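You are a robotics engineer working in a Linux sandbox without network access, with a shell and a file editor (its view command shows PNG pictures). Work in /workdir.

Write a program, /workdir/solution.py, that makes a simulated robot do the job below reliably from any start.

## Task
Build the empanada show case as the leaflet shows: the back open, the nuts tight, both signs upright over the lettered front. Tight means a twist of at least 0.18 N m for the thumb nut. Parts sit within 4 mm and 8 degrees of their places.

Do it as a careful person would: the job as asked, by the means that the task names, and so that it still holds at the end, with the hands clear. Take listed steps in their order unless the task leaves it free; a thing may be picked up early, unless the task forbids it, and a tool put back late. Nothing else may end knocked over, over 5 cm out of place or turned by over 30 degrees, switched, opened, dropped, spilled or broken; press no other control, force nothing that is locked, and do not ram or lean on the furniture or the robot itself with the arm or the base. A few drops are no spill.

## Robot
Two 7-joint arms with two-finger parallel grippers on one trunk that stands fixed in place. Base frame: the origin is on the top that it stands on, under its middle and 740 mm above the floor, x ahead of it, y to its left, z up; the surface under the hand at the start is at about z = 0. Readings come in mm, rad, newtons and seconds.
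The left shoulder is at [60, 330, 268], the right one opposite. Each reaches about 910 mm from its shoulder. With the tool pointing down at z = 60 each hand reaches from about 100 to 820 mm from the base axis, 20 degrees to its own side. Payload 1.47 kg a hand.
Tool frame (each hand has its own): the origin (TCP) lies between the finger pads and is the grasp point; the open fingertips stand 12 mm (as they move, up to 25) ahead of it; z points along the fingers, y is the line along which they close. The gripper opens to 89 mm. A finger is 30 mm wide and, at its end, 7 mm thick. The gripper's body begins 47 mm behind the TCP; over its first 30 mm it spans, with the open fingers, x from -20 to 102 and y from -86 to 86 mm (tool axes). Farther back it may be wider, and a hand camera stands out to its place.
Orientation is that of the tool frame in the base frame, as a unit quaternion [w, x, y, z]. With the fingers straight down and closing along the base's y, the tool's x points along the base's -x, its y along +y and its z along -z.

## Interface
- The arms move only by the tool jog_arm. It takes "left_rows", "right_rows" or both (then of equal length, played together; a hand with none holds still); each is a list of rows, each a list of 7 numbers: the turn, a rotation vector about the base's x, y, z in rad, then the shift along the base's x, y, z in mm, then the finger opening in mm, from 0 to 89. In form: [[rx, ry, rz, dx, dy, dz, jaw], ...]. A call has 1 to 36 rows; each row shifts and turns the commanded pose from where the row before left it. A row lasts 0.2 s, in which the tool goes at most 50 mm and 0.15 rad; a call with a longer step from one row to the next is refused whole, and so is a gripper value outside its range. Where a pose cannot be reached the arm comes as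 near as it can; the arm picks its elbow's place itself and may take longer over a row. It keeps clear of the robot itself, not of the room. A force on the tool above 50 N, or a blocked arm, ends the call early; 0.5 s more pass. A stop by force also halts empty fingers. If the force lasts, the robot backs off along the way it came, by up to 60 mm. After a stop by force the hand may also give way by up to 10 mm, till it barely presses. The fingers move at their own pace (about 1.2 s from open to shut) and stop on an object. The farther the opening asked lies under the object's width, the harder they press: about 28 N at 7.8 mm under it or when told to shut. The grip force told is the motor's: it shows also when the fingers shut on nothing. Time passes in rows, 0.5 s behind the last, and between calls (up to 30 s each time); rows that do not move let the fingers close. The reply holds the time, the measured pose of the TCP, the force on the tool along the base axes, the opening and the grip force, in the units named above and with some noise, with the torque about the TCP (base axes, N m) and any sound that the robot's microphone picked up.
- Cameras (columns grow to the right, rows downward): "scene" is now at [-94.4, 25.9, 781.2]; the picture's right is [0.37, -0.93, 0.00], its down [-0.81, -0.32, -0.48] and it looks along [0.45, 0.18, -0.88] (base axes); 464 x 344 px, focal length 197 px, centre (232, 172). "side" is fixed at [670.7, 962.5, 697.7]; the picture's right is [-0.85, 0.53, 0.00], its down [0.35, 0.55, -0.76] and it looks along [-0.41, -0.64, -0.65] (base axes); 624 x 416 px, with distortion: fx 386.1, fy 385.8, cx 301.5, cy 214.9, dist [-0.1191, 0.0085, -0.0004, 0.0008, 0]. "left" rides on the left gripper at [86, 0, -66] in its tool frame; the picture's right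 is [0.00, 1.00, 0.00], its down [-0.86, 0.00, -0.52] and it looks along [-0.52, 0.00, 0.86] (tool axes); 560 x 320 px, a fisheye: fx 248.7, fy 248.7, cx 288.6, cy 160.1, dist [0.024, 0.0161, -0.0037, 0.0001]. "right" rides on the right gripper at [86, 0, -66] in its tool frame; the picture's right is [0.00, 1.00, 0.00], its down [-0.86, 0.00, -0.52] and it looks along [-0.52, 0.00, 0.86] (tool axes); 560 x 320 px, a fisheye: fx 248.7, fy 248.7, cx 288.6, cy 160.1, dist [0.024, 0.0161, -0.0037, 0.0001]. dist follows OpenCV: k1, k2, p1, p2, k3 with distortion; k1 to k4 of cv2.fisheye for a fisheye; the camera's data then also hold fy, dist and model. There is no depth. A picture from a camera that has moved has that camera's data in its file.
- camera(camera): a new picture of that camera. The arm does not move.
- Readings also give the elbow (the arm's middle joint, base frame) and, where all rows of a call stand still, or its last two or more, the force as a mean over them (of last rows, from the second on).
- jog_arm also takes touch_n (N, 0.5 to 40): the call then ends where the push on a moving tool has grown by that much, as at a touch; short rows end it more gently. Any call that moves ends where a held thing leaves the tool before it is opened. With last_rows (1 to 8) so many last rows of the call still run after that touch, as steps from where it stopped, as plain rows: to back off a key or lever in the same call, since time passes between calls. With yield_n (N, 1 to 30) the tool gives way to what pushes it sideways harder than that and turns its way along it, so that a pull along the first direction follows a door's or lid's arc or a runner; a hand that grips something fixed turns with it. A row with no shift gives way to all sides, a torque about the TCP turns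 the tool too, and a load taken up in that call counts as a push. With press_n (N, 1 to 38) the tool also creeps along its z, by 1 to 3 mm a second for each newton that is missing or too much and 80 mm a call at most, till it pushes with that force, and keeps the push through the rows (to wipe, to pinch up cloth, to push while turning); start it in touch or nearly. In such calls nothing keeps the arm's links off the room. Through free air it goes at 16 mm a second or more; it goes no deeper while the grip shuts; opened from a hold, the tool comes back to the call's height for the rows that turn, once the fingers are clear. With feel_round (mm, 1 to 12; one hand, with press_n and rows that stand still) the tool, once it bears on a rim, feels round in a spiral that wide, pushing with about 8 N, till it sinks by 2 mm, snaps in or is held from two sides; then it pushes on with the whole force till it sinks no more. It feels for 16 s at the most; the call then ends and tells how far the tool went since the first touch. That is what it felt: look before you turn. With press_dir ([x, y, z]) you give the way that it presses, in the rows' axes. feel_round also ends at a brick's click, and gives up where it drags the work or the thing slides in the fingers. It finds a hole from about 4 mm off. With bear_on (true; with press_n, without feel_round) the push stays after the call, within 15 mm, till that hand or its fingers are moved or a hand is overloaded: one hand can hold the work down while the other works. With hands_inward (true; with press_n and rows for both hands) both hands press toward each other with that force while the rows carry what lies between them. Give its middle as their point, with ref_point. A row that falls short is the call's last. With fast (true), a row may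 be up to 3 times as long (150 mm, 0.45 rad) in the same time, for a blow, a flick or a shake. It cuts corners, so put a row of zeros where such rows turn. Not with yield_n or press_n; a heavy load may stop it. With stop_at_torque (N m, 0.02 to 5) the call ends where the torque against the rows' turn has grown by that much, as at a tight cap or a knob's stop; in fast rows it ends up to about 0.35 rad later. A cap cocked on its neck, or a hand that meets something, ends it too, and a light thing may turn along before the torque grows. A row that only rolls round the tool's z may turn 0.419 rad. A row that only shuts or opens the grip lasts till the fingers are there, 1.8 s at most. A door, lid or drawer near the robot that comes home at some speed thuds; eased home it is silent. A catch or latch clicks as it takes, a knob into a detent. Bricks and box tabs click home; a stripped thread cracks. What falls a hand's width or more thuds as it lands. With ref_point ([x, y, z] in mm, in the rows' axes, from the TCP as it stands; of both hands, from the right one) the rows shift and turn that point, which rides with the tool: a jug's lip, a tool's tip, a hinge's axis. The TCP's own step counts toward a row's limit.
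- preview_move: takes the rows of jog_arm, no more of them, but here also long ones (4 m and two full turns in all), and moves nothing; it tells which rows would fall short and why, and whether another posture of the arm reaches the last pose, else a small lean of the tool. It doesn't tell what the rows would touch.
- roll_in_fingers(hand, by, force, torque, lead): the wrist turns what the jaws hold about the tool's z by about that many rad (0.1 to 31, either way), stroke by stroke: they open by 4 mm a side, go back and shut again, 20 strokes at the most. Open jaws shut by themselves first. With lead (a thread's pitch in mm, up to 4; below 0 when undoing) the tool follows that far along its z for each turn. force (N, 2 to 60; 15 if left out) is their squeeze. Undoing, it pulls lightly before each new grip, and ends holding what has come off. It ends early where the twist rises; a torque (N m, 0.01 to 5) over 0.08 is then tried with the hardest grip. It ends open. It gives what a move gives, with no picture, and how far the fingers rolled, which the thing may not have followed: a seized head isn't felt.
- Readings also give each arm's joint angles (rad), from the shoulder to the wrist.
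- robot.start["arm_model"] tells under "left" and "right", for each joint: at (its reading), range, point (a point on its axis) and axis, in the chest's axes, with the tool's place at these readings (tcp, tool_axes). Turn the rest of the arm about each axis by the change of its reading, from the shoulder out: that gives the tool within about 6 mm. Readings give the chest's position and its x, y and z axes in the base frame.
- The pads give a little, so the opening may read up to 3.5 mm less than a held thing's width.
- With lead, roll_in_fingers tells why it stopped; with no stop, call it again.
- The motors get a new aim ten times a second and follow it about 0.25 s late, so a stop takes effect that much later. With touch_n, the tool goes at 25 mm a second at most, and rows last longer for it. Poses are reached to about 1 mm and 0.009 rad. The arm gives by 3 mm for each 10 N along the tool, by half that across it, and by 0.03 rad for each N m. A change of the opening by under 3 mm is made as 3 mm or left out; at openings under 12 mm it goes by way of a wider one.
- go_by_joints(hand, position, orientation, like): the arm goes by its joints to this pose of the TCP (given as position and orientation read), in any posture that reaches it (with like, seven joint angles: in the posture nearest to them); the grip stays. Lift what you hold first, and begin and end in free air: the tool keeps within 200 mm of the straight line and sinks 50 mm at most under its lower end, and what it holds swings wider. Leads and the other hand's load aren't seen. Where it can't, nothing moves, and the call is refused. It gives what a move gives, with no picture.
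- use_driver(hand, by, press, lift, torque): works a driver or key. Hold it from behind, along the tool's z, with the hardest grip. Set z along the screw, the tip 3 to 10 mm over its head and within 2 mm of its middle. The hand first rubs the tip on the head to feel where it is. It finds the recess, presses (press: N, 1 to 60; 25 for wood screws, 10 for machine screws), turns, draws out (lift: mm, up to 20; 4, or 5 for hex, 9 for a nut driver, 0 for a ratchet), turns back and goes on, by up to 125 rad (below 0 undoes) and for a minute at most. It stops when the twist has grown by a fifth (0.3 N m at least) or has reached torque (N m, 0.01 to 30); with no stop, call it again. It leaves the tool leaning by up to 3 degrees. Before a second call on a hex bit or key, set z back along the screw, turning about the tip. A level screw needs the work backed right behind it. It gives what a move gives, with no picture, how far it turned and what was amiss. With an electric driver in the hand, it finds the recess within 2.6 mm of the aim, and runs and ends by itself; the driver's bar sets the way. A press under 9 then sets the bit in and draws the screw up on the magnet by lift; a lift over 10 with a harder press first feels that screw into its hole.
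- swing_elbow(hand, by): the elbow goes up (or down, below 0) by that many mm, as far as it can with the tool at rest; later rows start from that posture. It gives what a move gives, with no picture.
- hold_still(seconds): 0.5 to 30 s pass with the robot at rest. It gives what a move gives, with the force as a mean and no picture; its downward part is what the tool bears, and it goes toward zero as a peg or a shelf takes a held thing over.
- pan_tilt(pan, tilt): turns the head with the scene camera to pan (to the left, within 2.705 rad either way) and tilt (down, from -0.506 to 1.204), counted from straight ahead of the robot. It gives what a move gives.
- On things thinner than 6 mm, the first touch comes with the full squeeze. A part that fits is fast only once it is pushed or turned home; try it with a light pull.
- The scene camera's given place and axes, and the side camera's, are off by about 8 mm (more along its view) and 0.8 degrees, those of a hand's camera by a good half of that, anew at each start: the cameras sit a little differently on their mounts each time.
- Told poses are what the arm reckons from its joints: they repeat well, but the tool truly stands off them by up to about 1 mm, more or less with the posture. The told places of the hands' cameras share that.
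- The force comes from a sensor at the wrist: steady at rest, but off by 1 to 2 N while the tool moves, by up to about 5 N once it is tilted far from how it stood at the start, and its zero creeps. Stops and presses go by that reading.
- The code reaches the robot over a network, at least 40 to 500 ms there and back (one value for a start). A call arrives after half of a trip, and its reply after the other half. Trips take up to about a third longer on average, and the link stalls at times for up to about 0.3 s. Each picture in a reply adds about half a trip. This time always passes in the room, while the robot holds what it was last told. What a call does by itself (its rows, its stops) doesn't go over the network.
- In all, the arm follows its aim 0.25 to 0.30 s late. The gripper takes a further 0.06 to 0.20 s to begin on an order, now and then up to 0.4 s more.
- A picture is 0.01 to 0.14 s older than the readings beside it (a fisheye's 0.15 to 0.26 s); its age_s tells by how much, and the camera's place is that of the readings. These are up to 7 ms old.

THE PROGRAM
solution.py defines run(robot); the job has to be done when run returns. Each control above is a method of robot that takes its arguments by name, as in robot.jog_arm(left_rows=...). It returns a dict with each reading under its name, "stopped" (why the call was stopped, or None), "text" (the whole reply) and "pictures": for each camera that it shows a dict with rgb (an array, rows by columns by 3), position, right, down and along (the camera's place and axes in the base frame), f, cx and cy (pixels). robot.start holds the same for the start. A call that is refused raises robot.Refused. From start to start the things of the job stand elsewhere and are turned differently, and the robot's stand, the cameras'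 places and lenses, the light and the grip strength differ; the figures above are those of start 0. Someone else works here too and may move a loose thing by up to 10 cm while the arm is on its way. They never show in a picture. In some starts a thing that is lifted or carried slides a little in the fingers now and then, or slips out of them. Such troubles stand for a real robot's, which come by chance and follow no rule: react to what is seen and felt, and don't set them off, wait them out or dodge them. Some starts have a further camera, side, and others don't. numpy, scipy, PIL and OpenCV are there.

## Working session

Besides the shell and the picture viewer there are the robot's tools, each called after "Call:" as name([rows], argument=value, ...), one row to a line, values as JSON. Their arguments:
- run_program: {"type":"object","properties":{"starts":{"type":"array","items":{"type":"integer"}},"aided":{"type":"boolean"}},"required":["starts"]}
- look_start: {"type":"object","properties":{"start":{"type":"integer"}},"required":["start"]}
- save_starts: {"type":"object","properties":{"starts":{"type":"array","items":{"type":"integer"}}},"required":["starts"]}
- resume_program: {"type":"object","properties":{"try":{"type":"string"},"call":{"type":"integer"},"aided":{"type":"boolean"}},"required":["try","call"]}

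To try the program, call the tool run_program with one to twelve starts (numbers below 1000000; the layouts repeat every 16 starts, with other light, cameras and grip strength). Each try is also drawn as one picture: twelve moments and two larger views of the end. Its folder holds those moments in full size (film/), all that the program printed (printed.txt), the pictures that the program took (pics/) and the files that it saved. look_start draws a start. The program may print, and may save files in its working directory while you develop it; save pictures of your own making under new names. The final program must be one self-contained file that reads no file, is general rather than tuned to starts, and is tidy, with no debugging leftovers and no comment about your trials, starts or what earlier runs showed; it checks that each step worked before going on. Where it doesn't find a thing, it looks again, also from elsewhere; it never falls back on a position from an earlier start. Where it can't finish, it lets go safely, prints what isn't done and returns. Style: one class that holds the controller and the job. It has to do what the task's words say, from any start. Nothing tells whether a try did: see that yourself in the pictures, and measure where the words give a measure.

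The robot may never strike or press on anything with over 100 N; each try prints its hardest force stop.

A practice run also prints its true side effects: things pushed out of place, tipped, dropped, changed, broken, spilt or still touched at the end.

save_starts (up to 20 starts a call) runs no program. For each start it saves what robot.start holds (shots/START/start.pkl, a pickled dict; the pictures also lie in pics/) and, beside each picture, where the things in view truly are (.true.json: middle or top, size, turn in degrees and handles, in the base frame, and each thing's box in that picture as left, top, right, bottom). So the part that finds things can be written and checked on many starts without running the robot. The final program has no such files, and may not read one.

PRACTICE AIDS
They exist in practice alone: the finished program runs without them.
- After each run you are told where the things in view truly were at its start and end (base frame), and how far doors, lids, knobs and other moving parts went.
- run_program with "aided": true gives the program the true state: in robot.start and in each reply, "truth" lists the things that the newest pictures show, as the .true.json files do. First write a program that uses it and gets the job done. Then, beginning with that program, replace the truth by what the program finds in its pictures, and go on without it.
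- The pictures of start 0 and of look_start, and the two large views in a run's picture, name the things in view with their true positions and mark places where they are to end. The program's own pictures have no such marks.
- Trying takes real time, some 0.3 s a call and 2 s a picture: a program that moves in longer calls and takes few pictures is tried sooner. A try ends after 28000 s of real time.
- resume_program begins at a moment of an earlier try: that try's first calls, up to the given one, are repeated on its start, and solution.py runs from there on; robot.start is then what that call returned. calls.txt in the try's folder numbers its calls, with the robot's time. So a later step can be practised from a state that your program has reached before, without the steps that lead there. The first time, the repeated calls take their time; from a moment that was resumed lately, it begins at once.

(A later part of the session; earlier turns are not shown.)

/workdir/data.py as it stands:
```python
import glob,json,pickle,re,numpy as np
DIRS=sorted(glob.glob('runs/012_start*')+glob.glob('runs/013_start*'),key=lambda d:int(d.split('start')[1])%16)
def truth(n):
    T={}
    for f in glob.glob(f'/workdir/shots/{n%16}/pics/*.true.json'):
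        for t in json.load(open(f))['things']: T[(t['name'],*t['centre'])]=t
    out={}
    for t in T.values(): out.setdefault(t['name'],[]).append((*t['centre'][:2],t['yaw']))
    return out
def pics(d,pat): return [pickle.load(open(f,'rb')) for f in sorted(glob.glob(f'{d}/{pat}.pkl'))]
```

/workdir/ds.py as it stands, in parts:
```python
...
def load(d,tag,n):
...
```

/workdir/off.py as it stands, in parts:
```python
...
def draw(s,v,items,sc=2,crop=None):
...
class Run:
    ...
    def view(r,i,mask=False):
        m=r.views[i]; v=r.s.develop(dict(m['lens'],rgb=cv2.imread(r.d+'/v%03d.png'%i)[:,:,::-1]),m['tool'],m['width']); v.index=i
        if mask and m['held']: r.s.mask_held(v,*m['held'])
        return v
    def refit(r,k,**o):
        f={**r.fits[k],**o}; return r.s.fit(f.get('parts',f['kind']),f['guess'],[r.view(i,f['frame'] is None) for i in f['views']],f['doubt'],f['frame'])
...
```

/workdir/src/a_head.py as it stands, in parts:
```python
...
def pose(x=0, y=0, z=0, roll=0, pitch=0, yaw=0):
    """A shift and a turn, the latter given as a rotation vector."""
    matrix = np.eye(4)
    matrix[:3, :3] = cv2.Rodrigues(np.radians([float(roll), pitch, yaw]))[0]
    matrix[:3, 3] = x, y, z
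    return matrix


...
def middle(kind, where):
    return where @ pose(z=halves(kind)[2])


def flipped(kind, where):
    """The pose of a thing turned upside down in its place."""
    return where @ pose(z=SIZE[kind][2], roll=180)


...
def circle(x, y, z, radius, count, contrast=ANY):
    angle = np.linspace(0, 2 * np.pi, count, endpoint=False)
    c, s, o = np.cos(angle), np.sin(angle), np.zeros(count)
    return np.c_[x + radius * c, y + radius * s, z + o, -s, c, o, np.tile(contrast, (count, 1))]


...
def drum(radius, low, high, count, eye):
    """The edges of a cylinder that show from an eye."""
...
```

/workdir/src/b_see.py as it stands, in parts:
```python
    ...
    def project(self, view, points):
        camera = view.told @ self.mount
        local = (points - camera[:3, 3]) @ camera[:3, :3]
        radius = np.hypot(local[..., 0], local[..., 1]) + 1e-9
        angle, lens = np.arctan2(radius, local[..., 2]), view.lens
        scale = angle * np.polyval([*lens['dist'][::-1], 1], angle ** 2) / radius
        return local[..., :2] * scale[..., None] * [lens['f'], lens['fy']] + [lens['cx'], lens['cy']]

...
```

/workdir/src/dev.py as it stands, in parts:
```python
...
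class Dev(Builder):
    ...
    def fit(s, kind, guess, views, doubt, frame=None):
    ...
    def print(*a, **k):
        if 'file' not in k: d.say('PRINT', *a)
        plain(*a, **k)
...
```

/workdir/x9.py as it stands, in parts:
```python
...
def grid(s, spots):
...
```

Call:
run_program(starts=[96,97,98,99,100,101,102,103], aided=true)

```text
start 96: the program ran to its end; ended at 431 s after 184 calls; force stops 0; side effects: none; picture: runs/034_start96/film.png
truly, at the start (base frame, mm): show case base middle [400.0, 195.0, 84.0], turned -93.0 degrees; tea light middle [331.0, 29.0, 8.0], turned -100.0 degrees; tea light middle [449.0, 29.0, 8.0], turned -87.0 degrees; warming tray middle [391.0, -110.0, 10.0], turned -112.0 degrees; slotted post middle [130.0, -38.0, 68.0], turned -79.0 degrees; slotted post middle [141.0, -97.0, 68.0], turned -79.0 degrees; slotted post middle [152.0, -156.0, 68.0], turned -79.0 degrees; slotted post middle [164.0, -215.0, 68.0], turned -79.0 degrees; long pane middle [208.0, 504.0, 67.0], turned -121.0 degrees; short pane middle [146.0, 488.0, 67.0], turned -121.0 degrees; short pane middle [154.0, 589.0, 67.0], turned -121.0 degrees; show case roof middle [456.0, 511.0, 17.0], turned -103.0 degrees; black flavour sign middle [189.0, 78.0, 30.0], turned -63.0 degrees; yellow flavour sign middle [232.0, 100.0, 30.0], turned -63.0 degrees; thumb nut middle [102.0, 246.0, 7.0], turned -112.0 degrees; thumb nut middle [252.0, 221.0, 7.0], turned -89.0 degrees
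truly, at the end (base frame, mm): show case base middle [400.0, 195.0, 84.0], turned -93.0 degrees; tea light middle [331.0, 29.0, 8.0], turned -100.0 degrees; tea light middle [449.0, 29.0, 8.0], turned -87.0 degrees; warming tray middle [391.0, -110.0, 10.0], turned -112.0 degrees; slotted post middle [130.0, -38.0, 68.0], turned -79.0 degrees; slotted post middle [141.0, -97.0, 68.0], turned -79.0 degrees; slotted post middle [152.0, -156.0, 68.0], turned -79.0 degrees; slotted post middle [164.0, -215.0, 68.0], turned -79.0 degrees; long pane middle [208.0, 504.0, 67.0], turned -121.0 degrees; short pane middle [146.0, 488.0, 67.0], turned -121.0 degrees; short pane middle [154.0, 589.0, 67.0], turned -121.0 degrees; show case roof middle [456.0, 511.0, 17.0], turned -103.0 degrees; black flavour sign middle [189.0, 79.0, 30.0], turned -62.0 degrees; yellow flavour sign middle [231.0, 102.0, 30.0], turned -62.0 degrees; thumb nut middle [102.0, 246.0, 7.0], turned -112.0 degrees; thumb nut middle [298.0, -61.0, 7.0], turned -153.0 degrees
flipped nut 308.3
flipped nut 430.8
built 0
end 430.8 []

start 97: the program ran to its end; ended at 174 s after 104 calls; force stops 0; side effects: sc nut2 is still touched; picture: runs/034_start97/film.png
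truly, at the start (base frame, mm): show case base middle [408.0, 194.0, 84.0], turned -88.0 degrees; tea light middle [199.0, 137.0, 8.0], turned -112.0 degrees; tea light middle [381.0, 16.0, 8.0], turned -93.0 degrees; warming tray middle [361.0, -121.0, 10.0], turned -92.0 degrees; slotted post middle [89.0, 91.0, 68.0], turned -90.0 degrees; slotted post middle [89.0, 31.0, 68.0], turned -90.0 degrees; slotted post middle [89.0, -29.0, 68.0], turned -90.0 degrees; slotted post middle [89.0, -89.0, 68.0], turned -90.0 degrees; long pane middle [233.0, 557.0, 67.0], turned -69.0 degrees; short pane middle [207.0, 499.0, 67.0], turned -69.0 degrees; short pane middle [133.0, 566.0, 67.0], turned -69.0 degrees; show case roof middle [448.0, 516.0, 17.0], turned -124.0 degrees; black flavour sign middle [192.0, 32.0, 30.0], turned -113.0 degrees; yellow flavour sign middle [237.0, 13.0, 30.0], turned -113.0 degrees; thumb nut middle [205.0, 353.0, 7.0], turned -90.0 degrees; thumb nut middle [160.0, 291.0, 7.0], turned -99.0 degrees
truly, at the end (base frame, mm): show case base middle [408.0, 194.0, 84.0], turned -88.0 degrees; tea light middle [199.0, 137.0, 8.0], turned -112.0 degrees; tea light middle [381.0, 16.0, 8.0], turned -93.0 degrees; warming tray middle [361.0, -121.0, 10.0], turned -92.0 degrees; slotted post middle [89.0, 91.0, 68.0], turned -90.0 degrees; slotted post middle [89.0, 31.0, 68.0], turned -90.0 degrees; slotted post middle [89.0, -29.0, 68.0], turned -90.0 degrees; slotted post middle [89.0, -89.0, 68.0], turned -90.0 degrees; long pane middle [233.0, 557.0, 67.0], turned -69.0 degrees; short pane middle [207.0, 499.0, 67.0], turned -69.0 degrees; short pane middle [133.0, 566.0, 67.0], turned -69.0 degrees; show case roof middle [448.0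, 516.0, 17.0], turned -124.0 degrees; black flavour sign middle [192.0, 32.0, 30.0], turned -113.0 degrees; yellow flavour sign middle [237.0, 13.0, 30.0], turned -113.0 degrees; thumb nut middle [205.0, 353.0, 7.0], turned -90.0 degrees; thumb nut middle [160.0, 291.0, 7.0], turned -99.0 degrees
TROUBLE the arm could not reach
not reach')
<run_path>.OutOfReach: the arm could not reach

During handling of the above exception, another exception occurred:

Traceback (most recent call last):
  File "solution.py", line 1703, in go_over
    t = super().go_over(tools, opening, ignore, lift)
  File "solution.py", line 666, in go_over
    raise OutOfReach('the arm could not reach')
<run_path>.OutOfReach: the arm could not reach

built 0
end 171.8 []

start 98: the program ran to its end; ended at 393 s after 172 calls; force stops 0; side effects: none; picture: runs/034_start98/film.png
truly, at the start (base frame, mm): show case base middle [391.0, 235.0, 84.0], turned -84.0 degrees; tea light middle [250.0, 163.0, 8.0], turned -72.0 degrees; tea light middle [263.0, 29.0, 8.0], turned -104.0 degrees; warming tray middle [375.0, -147.0, 10.0], turned -57.0 degrees; slotted post middle [189.0, -9.0, 68.0], turned -93.0 degrees; slotted post middle [187.0, -69.0, 68.0], turned -93.0 degrees; slotted post middle [184.0, -129.0, 68.0], turned -93.0 degrees; slotted post middle [181.0, -189.0, 68.0], turned -93.0 degrees; long pane middle [241.0, 539.0, 67.0], turned -108.0 degrees; short pane middle [184.0, 509.0, 67.0], turned -108.0 degrees; short pane middle [169.0, 609.0, 67.0], turned -108.0 degrees; show case roof middle [444.0, 520.0, 17.0], turned -97.0 degrees; black flavour sign middle [133.0, 99.0, 30.0], turned -78.0 degrees; yellow flavour sign middle [179.0, 109.0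, 30.0], turned -78.0 degrees; thumb nut middle [94.0, 250.0, 7.0], turned -89.0 degrees; thumb nut middle [257.0, 362.0, 7.0], turned -75.0 degrees
truly, at the end (base frame, mm): show case base middle [391.0, 235.0, 84.0], turned -84.0 degrees; tea light middle [250.0, 163.0, 8.0], turned -72.0 degrees; tea light middle [263.0, 29.0, 8.0], turned -104.0 degrees; warming tray middle [375.0, -147.0, 10.0], turned -57.0 degrees; slotted post middle [189.0, -9.0, 68.0], turned -93.0 degrees; slotted post middle [187.0, -69.0, 68.0], turned -93.0 degrees; slotted post middle [184.0, -129.0, 68.0], turned -93.0 degrees; slotted post middle [181.0, -189.0, 68.0], turned -93.0 degrees; long pane middle [241.0, 539.0, 67.0], turned -108.0 degrees; short pane middle [184.0, 509.0, 67.0], turned -108.0 degrees; short pane middle [169.0, 609.0, 67.0], turned -108.0 degrees; show case roof middle [444.0, 520.0, 17.0], turned -97.0 degrees; black flavour sign middle [133.0, 99.0, 30.0], turned -78.0 degrees; yellow flavour sign middle [179.0, 109.0, 30.0], turned -78.0 degrees; thumb nut middle [94.0, 250.0, 7.0], turned -89.0 degrees; thumb nut middle [300.0, -31.0, 7.0], turned -165.0 degrees
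TROUBLE the nut is not where it was
flipped nut 392.4
built 0
end 392.4 []

start 99: the program ran to its end; ended at 321 s after 642 calls; force stops 0; side effects: none; picture: runs/034_start99/film.png
truly, at the start (base frame, mm): show case base middle [374.0, 225.0, 84.0], turned -81.0 degrees; tea light middle [297.0, 13.0, 8.0], turned -105.0 degrees; tea light middle [426.0, 59.0, 8.0], turned -94.0 degrees; warming tray middle [394.0, -77.0, 10.0], turned -86.0 degrees; slotted post middle [217.0, -14.0, 68.0], turned -88.0 degrees; slotted post middle [219.0, -74.0, 68.0], turned -88.0 degrees; slotted post middle [220.0, -134.0, 68.0], turned -88.0 degrees; slotted post middle [222.0, -194.0, 68.0], turned -88.0 degrees; long pane middle [221.0, 528.0, 67.0], turned -99.0 degrees; short pane middle [169.0, 490.0, 67.0], turned -99.0 degrees; short pane middle [139.0, 586.0, 67.0], turned -99.0 degrees; show case roof middle [425.0, 509.0, 17.0], turned -105.0 degrees; black flavour sign middle [130.0, 95.0, 30.0], turned -67.0 degrees; yellow flavour sign middle [174.0, 114.0, 30.0], turned -67.0 degrees; thumb nut middle [135.0, 270.0, 7.0], turned -103.0 degrees; thumb nut middle [157.0, 322.0, 7.0], turned -100.0 degrees
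truly, at the end (base frame, mm): show case base middle [374.0, 225.0, 84.0], turned -81.0 degrees; tea light middle [297.0, 13.0, 8.0], turned -105.0 degrees; tea light middle [426.0, 59.0, 8.0], turned -94.0 degrees; warming tray middle [394.0, -77.0, 10.0], turned -86.0 degrees; slotted post middle [217.0, -14.0, 68.0], turned -88.0 degrees; slotted post middle [219.0, -74.0, 68.0], turned -88.0 degrees; slotted post middle [220.0, -134.0, 68.0], turned -88.0 degrees; slotted post middle [222.0, -194.0, 68.0], turned -88.0 degrees; long pane middle [221.0, 528.0, 67.0], turned -99.0 degrees; short pane middle [169.0, 490.0, 67.0], turned -99.0 degrees; short pane middle [139.0, 586.0, 67.0], turned -99.0 degrees; show case roof middle [425.0, 509.0, 17.0], turned -105.0 degrees; black flavour sign middle [130.0, 95.0, 30.0], turned -67.0 degrees; yellow flavour sign middle [174.0, 114.0, 30.0], turned -67.0 degrees; thumb nut middle [135.0, 270.0, 7.0], turned -103.0 degrees; thumb nut middle [157.0, 322.0, 7.0], turned -100.0 degrees
built 0
end 224.1 []

start 100: the program ran to its end; ended at 213 s after 109 calls; force stops 0; side effects: none; picture: runs/034_start100/film.png
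truly, at the start (base frame, mm): show case base middle [388.0, 212.0, 84.0], turned -80.0 degrees; tea light middle [274.0, 28.0, 8.0], turned -95.0 degrees; tea light middle [468.0, 32.0, 8.0], turned -98.0 degrees; warming tray middle [364.0, -116.0, 10.0], turned -96.0 degrees; slotted post middle [195.0, -62.0, 68.0], turned -75.0 degrees; slotted post middle [210.0, -120.0, 68.0], turned -75.0 degrees; slotted post middle [225.0, -178.0, 68.0], turned -75.0 degrees; slotted post middle [240.0, -236.0, 68.0], turned -75.0 degrees; long pane middle [195.0, 554.0, 67.0], turned -64.0 degrees; short pane middle [174.0, 494.0, 67.0], turned -64.0 degrees; short pane middle [94.0, 554.0, 67.0], turned -64.0 degrees; show case roof middle [501.0, 510.0, 17.0], turned -119.0 degrees; black flavour sign middle [134.0, 104.0, 30.0], turned -79.0 degrees; yellow flavour sign middle [181.0, 113.0, 30.0], turned -79.0 degrees; thumb nut middle [237.0, 314.0, 7.0], turned -78.0 degrees; thumb nut middle [181.0, 366.0, 7.0], turned -85.0 degrees
truly, at the end (base frame, mm): 
TROUBLE the fingers met something at the nut
flipped nut 212.5
built 0
end 212.5 []

start 101: the program ran to its end; ended at 172 s after 98 calls; force stops 0; side effects: sc nut2 is still touched; picture: runs/034_start101/film.png
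truly, at the start (base frame, mm): show case base middle [413.0, 204.0, 84.0], turned -93.0 degrees; tea light middle [310.0, -16.0, 8.0], turned -100.0 degrees; tea light middle [425.0, 9.0, 8.0], turned -87.0 degrees; warming tray middle [421.0, -125.0, 10.0], turned -89.0 degrees; slotted post middle [221.0, -33.0, 68.0], turned -106.0 degrees; slotted post middle [204.0, -90.0, 68.0], turned -106.0 degrees; slotted post middle [188.0, -148.0, 68.0], turned -106.0 degrees; slotted post middle [171.0, -206.0, 68.0], turned -106.0 degrees; long pane middle [251.0, 569.0, 67.0], turned -70.0 degrees; short pane middle [224.0, 512.0, 67.0], turned -70.0 degrees; short pane middle [151.0, 581.0, 67.0], turned -70.0 degrees; show case roof middle [449.0, 522.0, 17.0], turned -70.0 degrees; black flavour sign middle [165.0, 70.0, 30.0], turned -105.0 degrees; yellow flavour sign middle [212.0, 57.0, 30.0], turned -105.0 degrees; thumb nut middle [194.0, 358.0, 7.0], turned -111.0 degrees; thumb nut middle [279.0, 335.0, 7.0], turned -103.0 degrees
truly, at the end (base frame, mm): show case base middle [413.0, 204.0, 84.0], turned -93.0 degrees; tea light middle [310.0, -16.0, 8.0], turned -100.0 degrees; tea light middle [425.0, 9.0, 8.0], turned -87.0 degrees; warming tray middle [421.0, -125.0, 10.0], turned -89.0 degrees; slotted post middle [221.0, -33.0, 68.0], turned -106.0 degrees; slotted post middle [204.0, -90.0, 68.0], turned -106.0 degrees; slotted post middle [188.0, -148.0, 68.0], turned -106.0 degrees; slotted post middle [171.0, -206.0, 68.0], turned -106.0 degrees; long pane middle [251.0, 569.0, 67.0], turned -70.0 degrees; short pane middle [224.0, 512.0, 67.0], turned -70.0 degrees; short pane middle [151.0, 581.0, 67.0], turned -70.0 degrees; show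 case roof middle [449.0, 522.0, 17.0], turned -70.0 degrees; black flavour sign middle [165.0, 70.0, 30.0], turned -105.0 degrees; yellow flavour sign middle [212.0, 57.0, 30.0], turned -105.0 degrees; thumb nut middle [194.0, 358.0, 7.0], turned -111.0 degrees; thumb nut middle [279.0, 335.0, 7.0], turned -103.0 degrees
TROUBLE the arm could not reach
not reach')
<run_path>.OutOfReach: the arm could not reach

During handling of the above exception, another exception occurred:

Traceback (most recent call last):
  File "solution.py", line 1703, in go_over
    t = super().go_over(tools, opening, ignore, lift)
  File "solution.py", line 666, in go_over
    raise OutOfReach('the arm could not reach')
<run_path>.OutOfReach: the arm could not reach

built 0
end 170.3 []

start 102: the program ran to its end; ended at 316 s after 127 calls; force stops 0; side effects: sc nut1 is still touched; picture: runs/034_start102/film.png
truly, at the start (base frame, mm): show case base middle [376.0, 225.0, 84.0], turned -81.0 degrees; tea light middle [317.0, 41.0, 8.0], turned -80.0 degrees; tea light middle [443.0, 30.0, 8.0], turned -82.0 degrees; warming tray middle [291.0, -137.0, 10.0], turned -97.0 degrees; slotted post middle [119.0, 18.0, 68.0], turned -93.0 degrees; slotted post middle [116.0, -41.0, 68.0], turned -93.0 degrees; slotted post middle [113.0, -101.0, 68.0], turned -93.0 degrees; slotted post middle [109.0, -161.0, 68.0], turned -93.0 degrees; long pane middle [254.0, 547.0, 67.0], turned -79.0 degrees; short pane middle [218.0, 495.0, 67.0], turned -79.0 degrees; short pane middle [157.0, 575.0, 67.0], turned -79.0 degrees; show case roof middle [423.0, 542.0, 17.0], turned -70.0 degrees; black flavour sign middle [182.0, 61.0, 30.0], turned -84.0 degrees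; yellow flavour sign middle [229.0, 66.0, 30.0], turned -84.0 degrees; thumb nut middle [170.0, 375.0, 7.0], turned -75.0 degrees; thumb nut middle [221.0, 300.0, 7.0], turned -99.0 degrees
truly, at the end (base frame, mm): show case base middle [376.0, 225.0, 84.0], turned -81.0 degrees; tea light middle [317.0, 41.0, 8.0], turned -80.0 degrees; tea light middle [443.0, 30.0, 8.0], turned -82.0 degrees; warming tray middle [291.0, -137.0, 10.0], turned -97.0 degrees; slotted post middle [119.0, 18.0, 68.0], turned -93.0 degrees; slotted post middle [116.0, -41.0, 68.0], turned -93.0 degrees; slotted post middle [113.0, -101.0, 68.0], turned -93.0 degrees; slotted post middle [109.0, -161.0, 68.0], turned -93.0 degrees; long pane middle [254.0, 547.0, 67.0], turned -79.0 degrees; short pane middle [218.0, 495.0, 67.0], turned -79.0 degrees; short pane middle [157.0, 575.0, 67.0], turned -79.0 degrees; show case roof middle [423.0, 542.0, 17.0], turned -70.0 degrees; black flavour sign middle [182.0, 61.0, 30.0], turned -84.0 degrees; yellow flavour sign middle [229.0, 66.0, 30.0], turned -84.0 degrees; thumb nut middle [170.0, 375.0, 7.0], turned -75.0 degrees; thumb nut middle [207.0, -61.0, 293.0], turned 15.0 degrees
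TROUBLE the fingers missed the nut
TROUBLE the arm could not reach
not reach')
<run_path>.OutOfReach: the arm could not reach

During handling of the above exception, another exception occurred:

Traceback (most recent call last):
  File "solution.py", line 1703, in go_over
    t = super().go_over(tools, opening, ignore, lift)
  File "solution.py", line 666, in go_over
    raise OutOfReach('the arm could not reach')
<run_path>.OutOfReach: the arm could not reach

built 0
end 315.9 []

start 103: the program ran to its end; ended at 375 s after 554 calls; force stops 0; side effects: none; picture: runs/034_start103/film.png
truly, at the start (base frame, mm): show case base middle [392.0, 220.0, 84.0], turned -80.0 degrees; tea light middle [326.0, -6.0, 8.0], turned -98.0 degrees; tea light middle [420.0, 23.0, 8.0], turned -78.0 degrees; warming tray middle [425.0, -137.0, 10.0], turned -80.0 degrees; slotted post middle [128.0, -20.0, 68.0], turned -93.0 degrees; slotted post middle [125.0, -80.0, 68.0], turned -93.0 degrees; slotted post middle [121.0, -140.0, 68.0], turned -93.0 degrees; slotted post middle [118.0, -200.0, 68.0], turned -93.0 degrees; long pane middle [217.0, 520.0, 67.0], turned -81.0 degrees; short pane middle [179.0, 468.0, 67.0], turned -81.0 degrees; short pane middle [120.0, 550.0, 67.0], turned -81.0 degrees; show case roof middle [471.0, 535.0, 17.0], turned -73.0 degrees; black flavour sign middle [196.0, 71.0, 30.0], turned -87.0 degrees; yellow flavour sign middle [244.0, 74.0, 30.0], turned -87.0 degrees; thumb nut middle [175.0, 358.0, 7.0], turned -86.0 degrees; thumb nut middle [313.0, 387.0, 7.0], turned -122.0 degrees
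truly, at the end (base frame, mm): show case base middle [392.0, 220.0, 84.0], turned -80.0 degrees; tea light middle [326.0, -6.0, 8.0], turned -98.0 degrees; tea light middle [420.0, 23.0, 8.0], turned -78.0 degrees; warming tray middle [425.0, -137.0, 10.0], turned -80.0 degrees; slotted post middle [128.0, -20.0, 68.0], turned -93.0 degrees; slotted post middle [125.0, -80.0, 68.0], turned -93.0 degrees; slotted post middle [121.0, -140.0, 68.0], turned -93.0 degrees; slotted post middle [118.0, -200.0, 68.0], turned -93.0 degrees; long pane middle [217.0, 520.0, 67.0], turned -81.0 degrees; short pane middle [179.0, 468.0, 67.0], turned -81.0 degrees; short pane middle [120.0, 550.0, 67.0], turned -81.0 degrees; show case roof middle [471.0, 535.0, 17.0], turned -73.0 degrees; black flavour sign middle [196.0, 71.0, 30.0], turned -87.0 degrees; yellow flavour sign middle [244.0, 74.0, 30.0], turned -87.0 degrees; thumb nut middle [175.0, 358.0, 7.0], turned -86.0 degrees; thumb nut middle [313.0, 387.0, 7.0], turned -122.0 degrees
built 0
end 232.7 []
```

```bash
cd /workdir; for n in 96 97 98 100 101 102; do echo "#### $n"; ./lg runs/034_start$n/log.txt | awk '/=== turning/{c++} c>=1' | grep -E "PRINT|===|take|chose|stand" | grep -v Trace | sed -E 's/ room.*//; s/ +/ /g; s/slant/sl/; s/twist/tw/; s/\.[0-9]//g; s/ nut//' | awk '{printf "%s |", $0} /PRINT|===/{print ""}' | cut -c1-900 ; done; grep " prev " runs/034_start97/log.txt | tail -30 | sed -E 's/.*\(row/(row/' | cut -c1-170 | sort | uniq -c | sort -rn | head -8
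```

```text
#### 96
 66 === turning a over |
 66 take [253 222 13. ] sl 0  | 128 chose [252 220 30] sl 22 tw 90 | 142 stand  | 178 chose [241 -119. 30] sl 22 tw -52 | 189 take [240. -120 13. ] sl 0  | 194 chose [240 -107 26] sl 60 tw -24 | 209 stand  | 222 chose [270 -52 30] sl 30 tw -27 | 233 take [270 -38 13. ] sl 90  | 237 chose [269 -14 31] sl 12 tw 150 | 252 stand  | 261 chose [269 -48 31. ] sl 61 tw -28 | 272 === and back |
 272 take [270. -61 0. ] sl 0  | 276 chose [270. -61 28] sl 0 tw -43 | 290 stand  | 295 chose [300. -61 28] sl 0 tw 43 | 308 PRINT flipped 308 |
 308 === turning a over |
 308 take [272 286 13. ] sl 0  | 313 chose [263 276 26] sl 60 tw 60 | 328 stand  | 344 chose [270. -22 30] sl 30 tw -31 | 355 take [270. -8 13. ] sl 90  | 359 chose [270. 15 31] sl 12 tw 146 | 373 stand  | 383 chose [240. -78 31] sl 61 tw -24 | 394 === and back |
 394 take [240. -91 0. ] sl 0  | 398 chose [240. -91 28] sl 0 tw 52 | 412 stand  | 418 chose [270. -120 28] sl 0 tw 140 | 430 PRINT flipped 430 |
#### 97
 65 === turning a over |
 65 take [260 153 13. ] sl 0  | 98 chose [260 166 26] sl 60 tw -51 | 112 stand  | 126 chose [260 -150 30] sl 30 tw 67 | 136 take [246 -150 13. ] sl 90  | 141 chose [222 -150 31] sl 12 tw -109 | 154 stand  | 163 PRINT TROUBLE the arm could not reach |
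 163 stand  | 171 PRINT not reach') |
#### 98
 68 === turning a over |
 68 take [224 283 13. ] sl 0  | 108 chose [217 271 26] sl 60 tw 80 | 124 stand  | 137 chose [349 21 30] sl 30 tw 32 | 148 take [336 25 13. ] sl 90  | 152 chose [312 31 31] sl 12 tw -145 | 154 PRINT TROUBLE the is not where it was |
 155 === turning a over |
 155 take [255 362 13. ] sl 0  | 164 chose [249. 351 26] sl 60 tw 54 | 179 stand  | 195 chose [305 461 30] sl 30 tw 47 | 208 take [301 447 13. ] sl 90  | 214 chose [295 424 31] sl 12 tw -127 | 228 stand  | 235 chose [303 453 31] sl 61 tw -132 | 247 === and back |
 247 take [300. 441 0. ] sl 0  | 251 chose [300. 441 28] sl 0 tw -55 | 257 take [298 440 13. ] sl 0  | 265 chose [301 453. 26] sl 60 tw -132 | 281 stand  | 302 chose [310 -14 30] sl 30 tw 114 | 314 take [303 -26 13. ] sl 90  | 318 chose [291 -47 31] sl 12 tw -61 | 333 stand  | 341 chose [276 -169 31] sl 61 tw -53 | 353 take [270. -180. 0.] sl 0  | 358 chose [270. -180. 28] sl 0 tw 68 | 373 stand  | 379 chose [300. -32 28] sl 0 tw 146 | 392 PRINT flipped 392 |
#### 100
 59 === turning a over |
 59 take [227 211 13. ] sl 0  | 95 chose [230 198 26] sl 60 tw 143 | 102 PRINT TROUBLE the fingers met something at the |
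 105 === turning a over |
 105 take [236 313 13. ] sl 0  | 109 chose [229 301 26] sl 60 tw 70 | 122 stand  | 137 chose [319 518 30] sl 30 tw 84 | 147 take [326 506 13. ] sl 90  | 152 chose [338 485 31] sl 12 tw -89 | 164 stand  | 171 chose [333 423 31] sl 61 tw -124 | 181 === and back |
 181 take [330. 412. 0.] sl 0  | 185 chose [330. 412. 28] sl 0 tw -17 | 198 stand  | 201 chose [329 500 28] sl 0 tw -32 | 212 PRINT flipped 212 |
#### 101
 61 === turning a over |
 61 take [255 164 13. ] sl 0  | 95 chose [255 177 26] sl 60 tw -52 | 108 stand  | 126 chose [330. -100. 30] sl 30 tw 148 | 136 take [330. -114 13. ] sl 90  | 140 chose [330. -138 31] sl 12 tw -30 | 153 stand  | 162 PRINT TROUBLE the arm could not reach |
 162 stand  | 170 PRINT not reach') |
#### 102
 69 === turning a over |
 69 take [247 225 13. ] sl 0  | 134 chose [244 225 29] sl 12 tw 29 | 145 PRINT TROUBLE the fingers missed the |
 150 === turning a over |
 150 take [220 300 13. ] sl 0  | 161 chose [220 287 26] sl 60 tw 105 | 177 stand  | 197 chose [374 -17 30] sl 30 tw 93 | 209 take [364 -27 13. ] sl 90  | 213 chose [347 -44 31] sl 12 tw -83 | 230 stand  | 237 chose [222 -61 31] sl 61 tw -113 | 250 === and back |
 250 take [210. -61 0. ] sl 0  | 255 chose [210. -61 28] sl 0 tw 54 | 261 take [207 -60 13. ] sl 0  | 299 chose [207 -60 28] sl 0 tw -21 | 315 stand  | 315 PRINT TROUBLE the arm could not reach |
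 315 stand  | 315 PRINT not reach') |
      2 (row 9: the arm would meet the other arm; short by 3.0 mm and 0.419 rad; no clear posture reaches the last pose from here)
      2 (row 7: the arm would meet the other arm; short by 1.0 mm and 0.175 rad; no clear posture reaches the last pose from here)
      2 (row 5: the arm is stretched; short by 1.0 mm and 0.07 rad; no clear posture reaches the last pose from here)
      2 (row 22: the arm is stretched; short by 17.0 mm and 0.0 rad; no clear posture reaches the last pose from here; it does with the tool turned by [-0.262, 0.0, 0.454] rad ab
      1 (row 9: the arm would meet the other arm; short by 6.0 mm and 0.436 rad; no clear posture reaches the last pose from here)
      1 (row 9: the arm would meet the other arm; short by 4.0 mm and 0.262 rad; no clear posture reaches the last pose from here)
      1 (row 9: the arm would meet the other arm; short by 2.0 mm and 0.244 rad; no clear posture reaches the last pose from here)
      1 (row 9: the arm would meet the other arm; short by 1.0 mm and 0.349 rad; no clear posture reaches the last pose from here)
```

```bash
cd /workdir && cat > t8.py <<'E'
import pickle, numpy as np
for n in (99,103):
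    G=pickle.load(open('runs/034_start%d/grid.pkl'%n,'rb'))
    for xy in sorted({g[0] for g in G}):
        R=[g for g in G if g[0]==xy]; ok=[g for g in R if g[-1]==[0,0]]
        print(xy,len(R),'both',len(ok),'coarse',sum(g[-1][0]==0 for g in R),'fine',sum(g[-1][1]==0 for g in R))
        if xy[0]==157.5:
            for g in R[:44]:
                _,turn,lean,shift,side,off,jaw,t,room,berth,strain,tw,res=g
                print('   lean %d/%d off %d dir %.0f tw %.0f room %.0f berth %.0f strain %.0f'%(lean,shift,off,np.degrees(np.arctan2(-t[1,2],-t[0,2])),tw,room,berth,strain),res)
E
python3 t8.py
```

```text
(np.int64(135), np.int64(270)) 150 both 55 coarse 55 fine 55
(np.float64(157.5), np.float64(322.0)) 150 both 11 coarse 12 fine 11
   lean 54/15 off 14 dir -75 tw 113 room 7 berth -1 strain 0 [30.1, 37.1]
   lean 30/3 off 0 dir 15 tw 18 room -0 berth 6 strain 2 [0, 0]
   lean 48/13 off 14 dir -45 tw 137 room 5 berth -1 strain 0 [33.1, 8.1]
   lean 48/13 off 14 dir -75 tw 112 room 10 berth -2 strain 0 [33.1, 41.1]
   lean 54/15 off 7 dir -75 tw 114 room 8 berth -2 strain 0 [34.1, 41.1]
   lean 48/13 off 7 dir -75 tw 113 room 9 berth -3 strain 0 [36.1, 43.1]
   lean 42/13 off 14 dir -75 tw 111 room 12 berth -3 strain 0 [36.1, 44.1]
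   lean 30/3 off 0 dir -30 tw -23 room 2 berth 3 strain 4 [0, 0]
   lean 36/8 off 14 dir -45 tw -43 room 5 berth -2 strain 0 [8.1, 17.1]
   lean 36/8 off 14 dir -45 tw 137 room 5 berth -2 strain 0 [11.1, 20.1]
   lean 54/15 off 14 dir -45 tw 138 room 3 berth -0 strain 0 [25.1, 5.1]
   lean 36/8 off 7 dir -45 tw -40 room 6 berth -3 strain 0 [13.1, 21.1]
   lean 36/8 off 7 dir -45 tw 140 room 6 berth -3 strain 0 [13.1, 21.1]
   lean 42/13 off 7 dir -75 tw 112 room 11 berth -3 strain 0 [6.1, 6.1]
   lean 36/8 off 7 dir 30 tw 35 room 5 berth -2 strain 0 [5.1, 11.1]
   lean 30/3 off 7 dir 30 tw 35 room 5 berth 1 strain 8 [3.1, 10.1]
   lean 42/13 off 14 dir -45 tw 136 room 7 berth -3 strain 0 [7.1, 14.1]
   lean 36/8 off 14 dir -60 tw -56 room 9 berth -4 strain 0 [30.1, 36.1]
   lean 36/8 off 14 dir -60 tw 124 room 9 berth -4 strain 0 [30.1, 37.1]
   lean 36/8 off 0 dir 15 tw 18 room -0 berth 3 strain 0 [0, 0]
   lean 26/3 off 0 dir 15 tw 18 room 4 berth 5 strain 21 [0, 0]
   lean 54/15 off 7 dir 30 tw -146 room 5 berth -1 strain 6 [22.1, 9.1]
   lean 30/3 off 14 dir -45 tw -43 room 5 berth 0 strain 9 [11.1, 18.1]
   lean 30/3 off 14 dir -45 tw 137 room 5 berth 0 strain 9 [12.1, 22.1]
   lean 36/8 off 0 dir 30 tw 32 room 8 berth -5 strain 0 [5.1, 10.1]
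   lean 42/13 off 14 dir -60 tw 123 room 8 berth -5 strain 0 [27.1, 34.1]
   lean 36/8 off 7 dir 30 tw -145 room 5 berth -2 strain 5 [5.1, 11.1]
   lean 48/13 off 7 dir -45 tw 140 room 4 berth -3 strain 0 [35.1, 4.1]
   lean 36/8 off 7 dir -60 tw 126 room 7 berth -4 strain 2 [31.1, 38.1]
   lean 36/8 off 7 dir -60 tw -54 room 7 berth -4 strain 2 [31.1, 38.1]
   lean 42/13 off 7 dir -45 tw 139 room 6 berth -5 strain 0 [11.1, 19.1]
   lean 30/3 off 0 dir 30 tw 31 room 9 berth -2 strain 9 [5.1, 13.1]
   lean 48/13 off 7 dir 30 tw -145 room 5 berth -2 strain 5 [29.1, 3.1]
   lean 54/15 off 14 dir -90 tw 100 room 11 berth -5 strain 0 [6.1, 6.1]
   lean 42/13 off 7 dir -60 tw 125 room 9 berth -5 strain 0 [29.1, 37.1]
   lean 48/13 off 14 dir -90 tw 99 room 14 berth -5 strain 0 [14.1, 15.1]
   lean 30/8 off 0 dir 15 tw 18 room 1 berth 1 strain 6 [6.1, 4.1]
   lean 22/3 off 0 dir -15 tw -10 room 4 berth 9 strain 37 [0, 0]
   lean 54/15 off 0 dir 30 tw -149 room 10 berth -3 strain 9 [22.1, 9.1]
   lean 54/15 off 7 dir -90 tw 100 room 10 berth -6 strain 0 [21.1, 21.1]
   lean 54/15 off 14 dir -30 tw 151 room -1 berth 4 strain 11 [0, 0]
   lean 48/13 off 7 dir -90 tw 100 room 13 berth -6 strain 0 [35.1, 33.1]
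   lean 54/15 off 7 dir -45 tw 141 room 1 berth -2 strain 1 [27.1, 9.1]
   lean 30/3 off 7 dir -45 tw -40 room 4 berth -1 strain 11 [15.1, 21.1]
(np.int64(142), np.int64(265)) 150 both 115 coarse 115 fine 118
(np.int64(176), np.int64(357)) 107 both 10 coarse 10 fine 11
```

```bash
cd /workdir && f(){ ./lg runs/034_start$1/log.txt | awk -v a=$2 -v b=$3 '$1>=a && $1<=b' | grep -v " prev " | sed -E 's/ T \[[^]]*\]//' | cut -c1-170; echo; }; f 98 141 155; f 100 95 103; f 102 134 146; for n in 96 98 100 102; do grep -E "fit#[0-9]* nut" runs/034_start$n/log.txt | awk '{k=$1; if(k==p) print prev, "||", $5, $(NF); prev=$1" "$2" "$4" "$5" "$NF; p=k}' | sed "s/^/$n /"; done
```

```text
 143.2 17 t2 [348.9 22.6 29.3] tw32 w 25.6 F [-0.3 0.3 1.2] stop 14: TOUCH
 144.8 1 [348.9 22.7 29.2] tw32 w 45.7 F [-0.1 -0.1 0.4]
 146.2 2 [364.2 18.5 55.4] tw31 w 45.7 F [-0.3 -0.3 0.4]
 148.4 7 [440.8 -2.1 315.1] tw26 w 45.7 F [0. -0.1 0.1]
 148.4 take nut [336.3 25.5 13. ] slant 90 
 152.4 go_b [280.6 40.4 315.7] tw-142 w 45.7 F [0.2 0. 0.2]
 152.4 chose [312.9 31.8 31.5] slant 12 twist -145 room 10 berth 112 strain 5
 154.0 fit#46 nut v13 q0.32 [332. 20.6] d [-4.3 -5. -0.7] vs truth [231.7 -227.7 6. ] 0.0 z0 tilt 0/90
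 154.0 PRINT TROUBLE the nut is not where it was

 95.6 go_b [266.7 64.1 314.5] tw157 w 89.0 F [0.7 -1.6 1.4]
 95.6 chose [230.7 198.6 26.6] slant 60 twist 143 room -1 berth 105 strain 3
 99.1 8 [236.1 178.4 39. ] tw146 w 45.4 F [0.5 -1.9 1.6]
 101.2 1 [235.9 178.4 39.1] tw146 w 45.4 F [0.6 -1.8 1.7]
 102.5 5 t5 [234.6 185.7 34.9] tw145 w 45.4 F [0.8 -1.1 2.5] stop 4: TOUCH
 102.5 PRINT TROUBLE the fingers met something at the nut

 134.2 go_b [277.5 225.9 314.7] case[-15. -96.8] tw26 w 88.7 F [-0.6 0.1 -0.1]
 134.2 chose [244.5 225.9 29.6] slant 12 twist 29 room 20 berth 93 strain 0
 139.0 7 [249. 226.5 53.3] case[-19.8 -124.9] tw29 w 46.5 F [-0.4 0. -0.1]
 142.2 1 [249. 226.5 53.6] case[-19.8 -124.9] tw29 w 46.5 F [-0.4 0.2 -0.1]
 144.2 5 t5 [244.5 226.6 29. ] case[-20.5 -129.3] tw29 w 46.5 F [-0.3 0.3 -0.1]
 145.9 1 [244.4 226.6 29.1] case[-20.5 -129.4] tw29 w 16.4 F [-0.5 0.5 -0.1]
 145.9 PRINT TROUBLE the fingers missed the nut

96 281.7 fit#49 v18 q0.63 180/0 || q0.64 180/180
96 403.7 fit#54 v25 q0.65 180/0 || q0.65 180/180
98 257.4 fit#50 v19 q0.43 180/0 || q0.63 180/180
98 272.1 fit#53 v21 q0.68 180/180 || q0.61 180/0
98 364.1 fit#58 v25 q0.92 0/0 || q0.33 0/180
100 190.2 fit#49 v18 q0.71 180/0 || q0.67 180/180
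102 261.7 fit#49 v18 q0.54 -0.1] || q0.68 0.6]
102 305.8 fit#52 v20 q0.62 1.3] || q0.52 -1.9]
```

```bash
cd /workdir && cat > t9.py <<'E'
from off import *
ims=[]
for d,k in (('034_start96',50),('034_start96',55),('034_start100',50),('034_start98',51),('034_start98',53),('034_start98',46),('034_start98',58),('034_start102',50)):
    r=Run(d); f=r.fits[k]; v=r.view(f['views'][-1]); w,q=r.refit(k)
    a=draw(r.s,v,[(f['parts'],w)],4,250); c=r.s.project(v,middle('nut',w)[None,:3,3])[0]
    b=cv2.getRectSubPix(cv2.resize(np.clip(v.rgb*1.1,0,255).astype(np.uint8),None,fx=4,fy=4,interpolation=cv2.INTER_CUBIC),(250,250),tuple(map(float,(c+.5)*4)))[::-1,::-1]
    cv2.putText(a,'%s %.2f'%(d[9:],q),(4,14),0,.5,(0,255,255),1); ims.append(np.hstack([a,b]))
cv2.imwrite('/tmp/a.png',np.vstack([np.hstack(ims[i:i+2]) for i in range(0,8,2)])[:,:,::-1])
E
python3 t9.py
```

```text
(no output)
```

View /tmp/a.png

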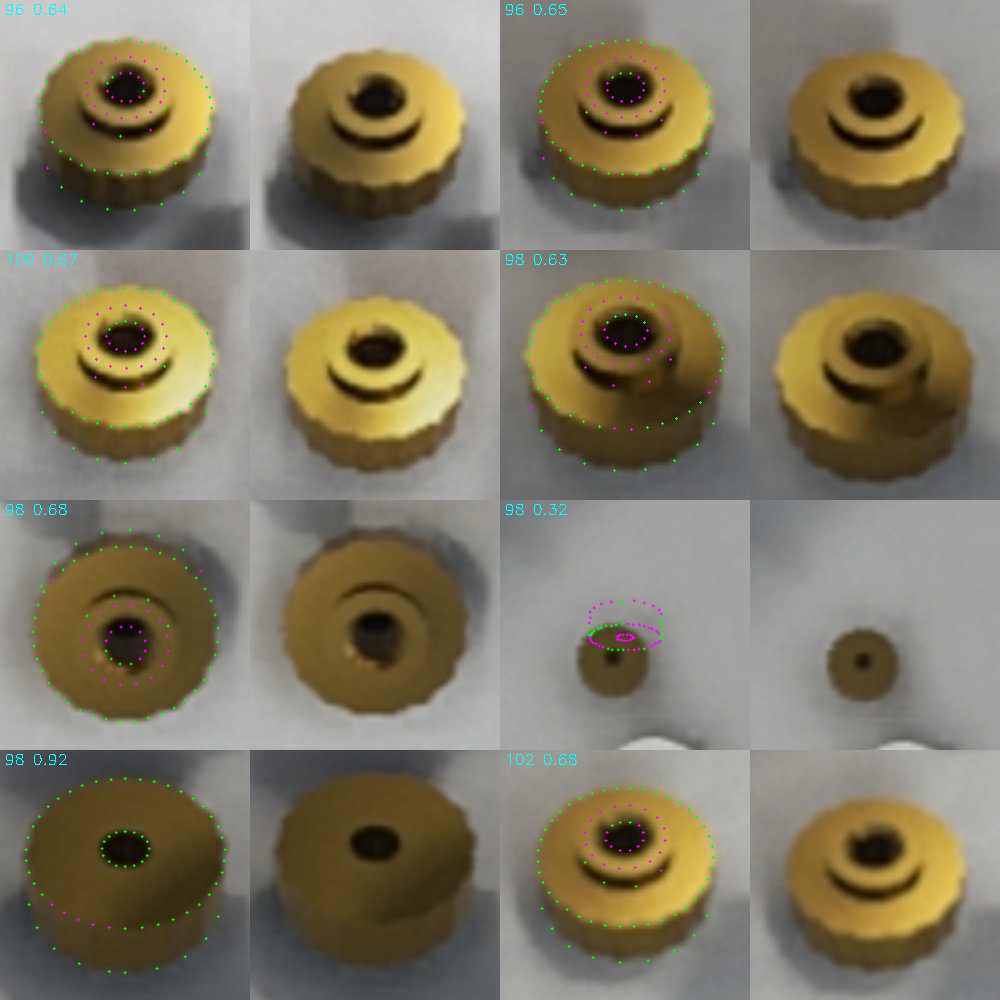

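```bash
cd /workdir && cat > t10.py <<'E'
from off import *
import off
S=[]
for d in sorted(glob.glob('runs/03[034]_start*')):
    try: r=Run(d[5:])
    except Exception: continue
    F=r.fits
    for k in range(len(F)-1):
        a,b=F[k],F[k+1]
        if a['kind']=='nut' and b['kind']=='nut' and a['views']==b['views'] and len(a['views'])==1 and a['doubt'] and b['doubt'] and a['guess'][2,2]*b['guess'][2,2]<-.9:
            v=r.view(a['views'][0]); up=a['guess'] if a['guess'][2,2]>0 else b['guess']; S.append((d[5:],k,r.s,v,up,a['frame']))
def test():
    out=[]
    for d,k,s,v,up,fr in S:
        out.append([s.fit([('nut',pose())],g,[v],(7,7,0,0,0,0),fr)[1] for g in (up,flipped('nut',up))])
    return np.array(out)
base=test(); sel=(base[:,0]<0.75)&(base[:,1]>0.5); print(len(S),sel.sum()); print([(x[0][4:],x[1]) for x,m in zip(S,sel) if m])
plain=outline
def variant(hole,col,mode):
    def o(kind,eye,fallen):
        if kind!='nut' or eye[2]>=0: return plain(kind,eye,fallen)
        e=[drum(13,4,13,40,eye),circle(0,0,0,hole,16)]
        for z in (0,4):
            c=circle(0,0,z,col,24); f=((eye-c[:,:3])*c[:,:3])[:,:2].sum(1)>0.4*col*norm(eye[:2]); e.append(c[f])
        return np.vstack(e)
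    return o
for hole,col in ((3.2,6.5),(3.4,7),(3.6,7),(3.8,7),(3.6,6.6),(3.6,7.4)):
    off.outline=variant(hole,col,0); q=test(); print(hole,col,'flipped',q[sel,1],'\n   upright margin min',np.sort(q[~sel,0]-q[~sel,1])[:4],'flipped margin',np.sort(q[sel,1]-q[sel,0])[:4])
E
python3 t10.py
```

```text
44 12
[('start81', 65), ('start81', 68), ('start87', 80), ('start87', 106), ('start87', 109), ('start100', 49), ('start102', 49), ('start102', 52), ('start96', 49), ('start96', 54), ('start98', 50), ('start98', 53)]
3.2 6.5 flipped [0.85 0.88 0.81 0.77 0.81 0.87 0.89 0.83 0.88 0.87 0.8  0.77] 
   upright margin min [-0.02  0.04  0.04  0.09] flipped margin [0.16 0.16 0.22 0.25]
3.4 7 flipped [0.84 0.88 0.82 0.82 0.81 0.87 0.94 0.82 0.86 0.87 0.75 0.86] 
   upright margin min [-0.01  0.09  0.12  0.16] flipped margin [0.16 0.22 0.23 0.25]
3.6 7 flipped [0.85 0.9  0.85 0.8  0.82 0.96 0.98 0.88 0.9  0.94 0.84 0.9 ] 
   upright margin min [-0.01  0.18  0.2   0.22] flipped margin [0.26 0.27 0.27 0.29]
3.8 7 flipped [0.85 0.9  0.85 0.82 0.79 0.96 0.98 0.9  0.94 0.95 0.94 0.88] 
   upright margin min [-0.01  0.2   0.21  0.21] flipped margin [0.25 0.26 0.28 0.29]
3.6 6.6 flipped [0.84 0.89 0.86 0.77 0.83 0.95 0.98 0.86 0.87 0.94 0.83 0.82] 
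   upright margin min [-0.02  0.18  0.2   0.22] flipped margin [0.21 0.24 0.24 0.27]
3.6 7.4 flipped [0.85 0.85 0.83 0.82 0.79 0.93 0.96 0.87 0.91 0.94 0.78 0.87] 
   upright margin min [0.02 0.18 0.2  0.22] flipped margin [0.22 0.24 0.25 0.26]
```

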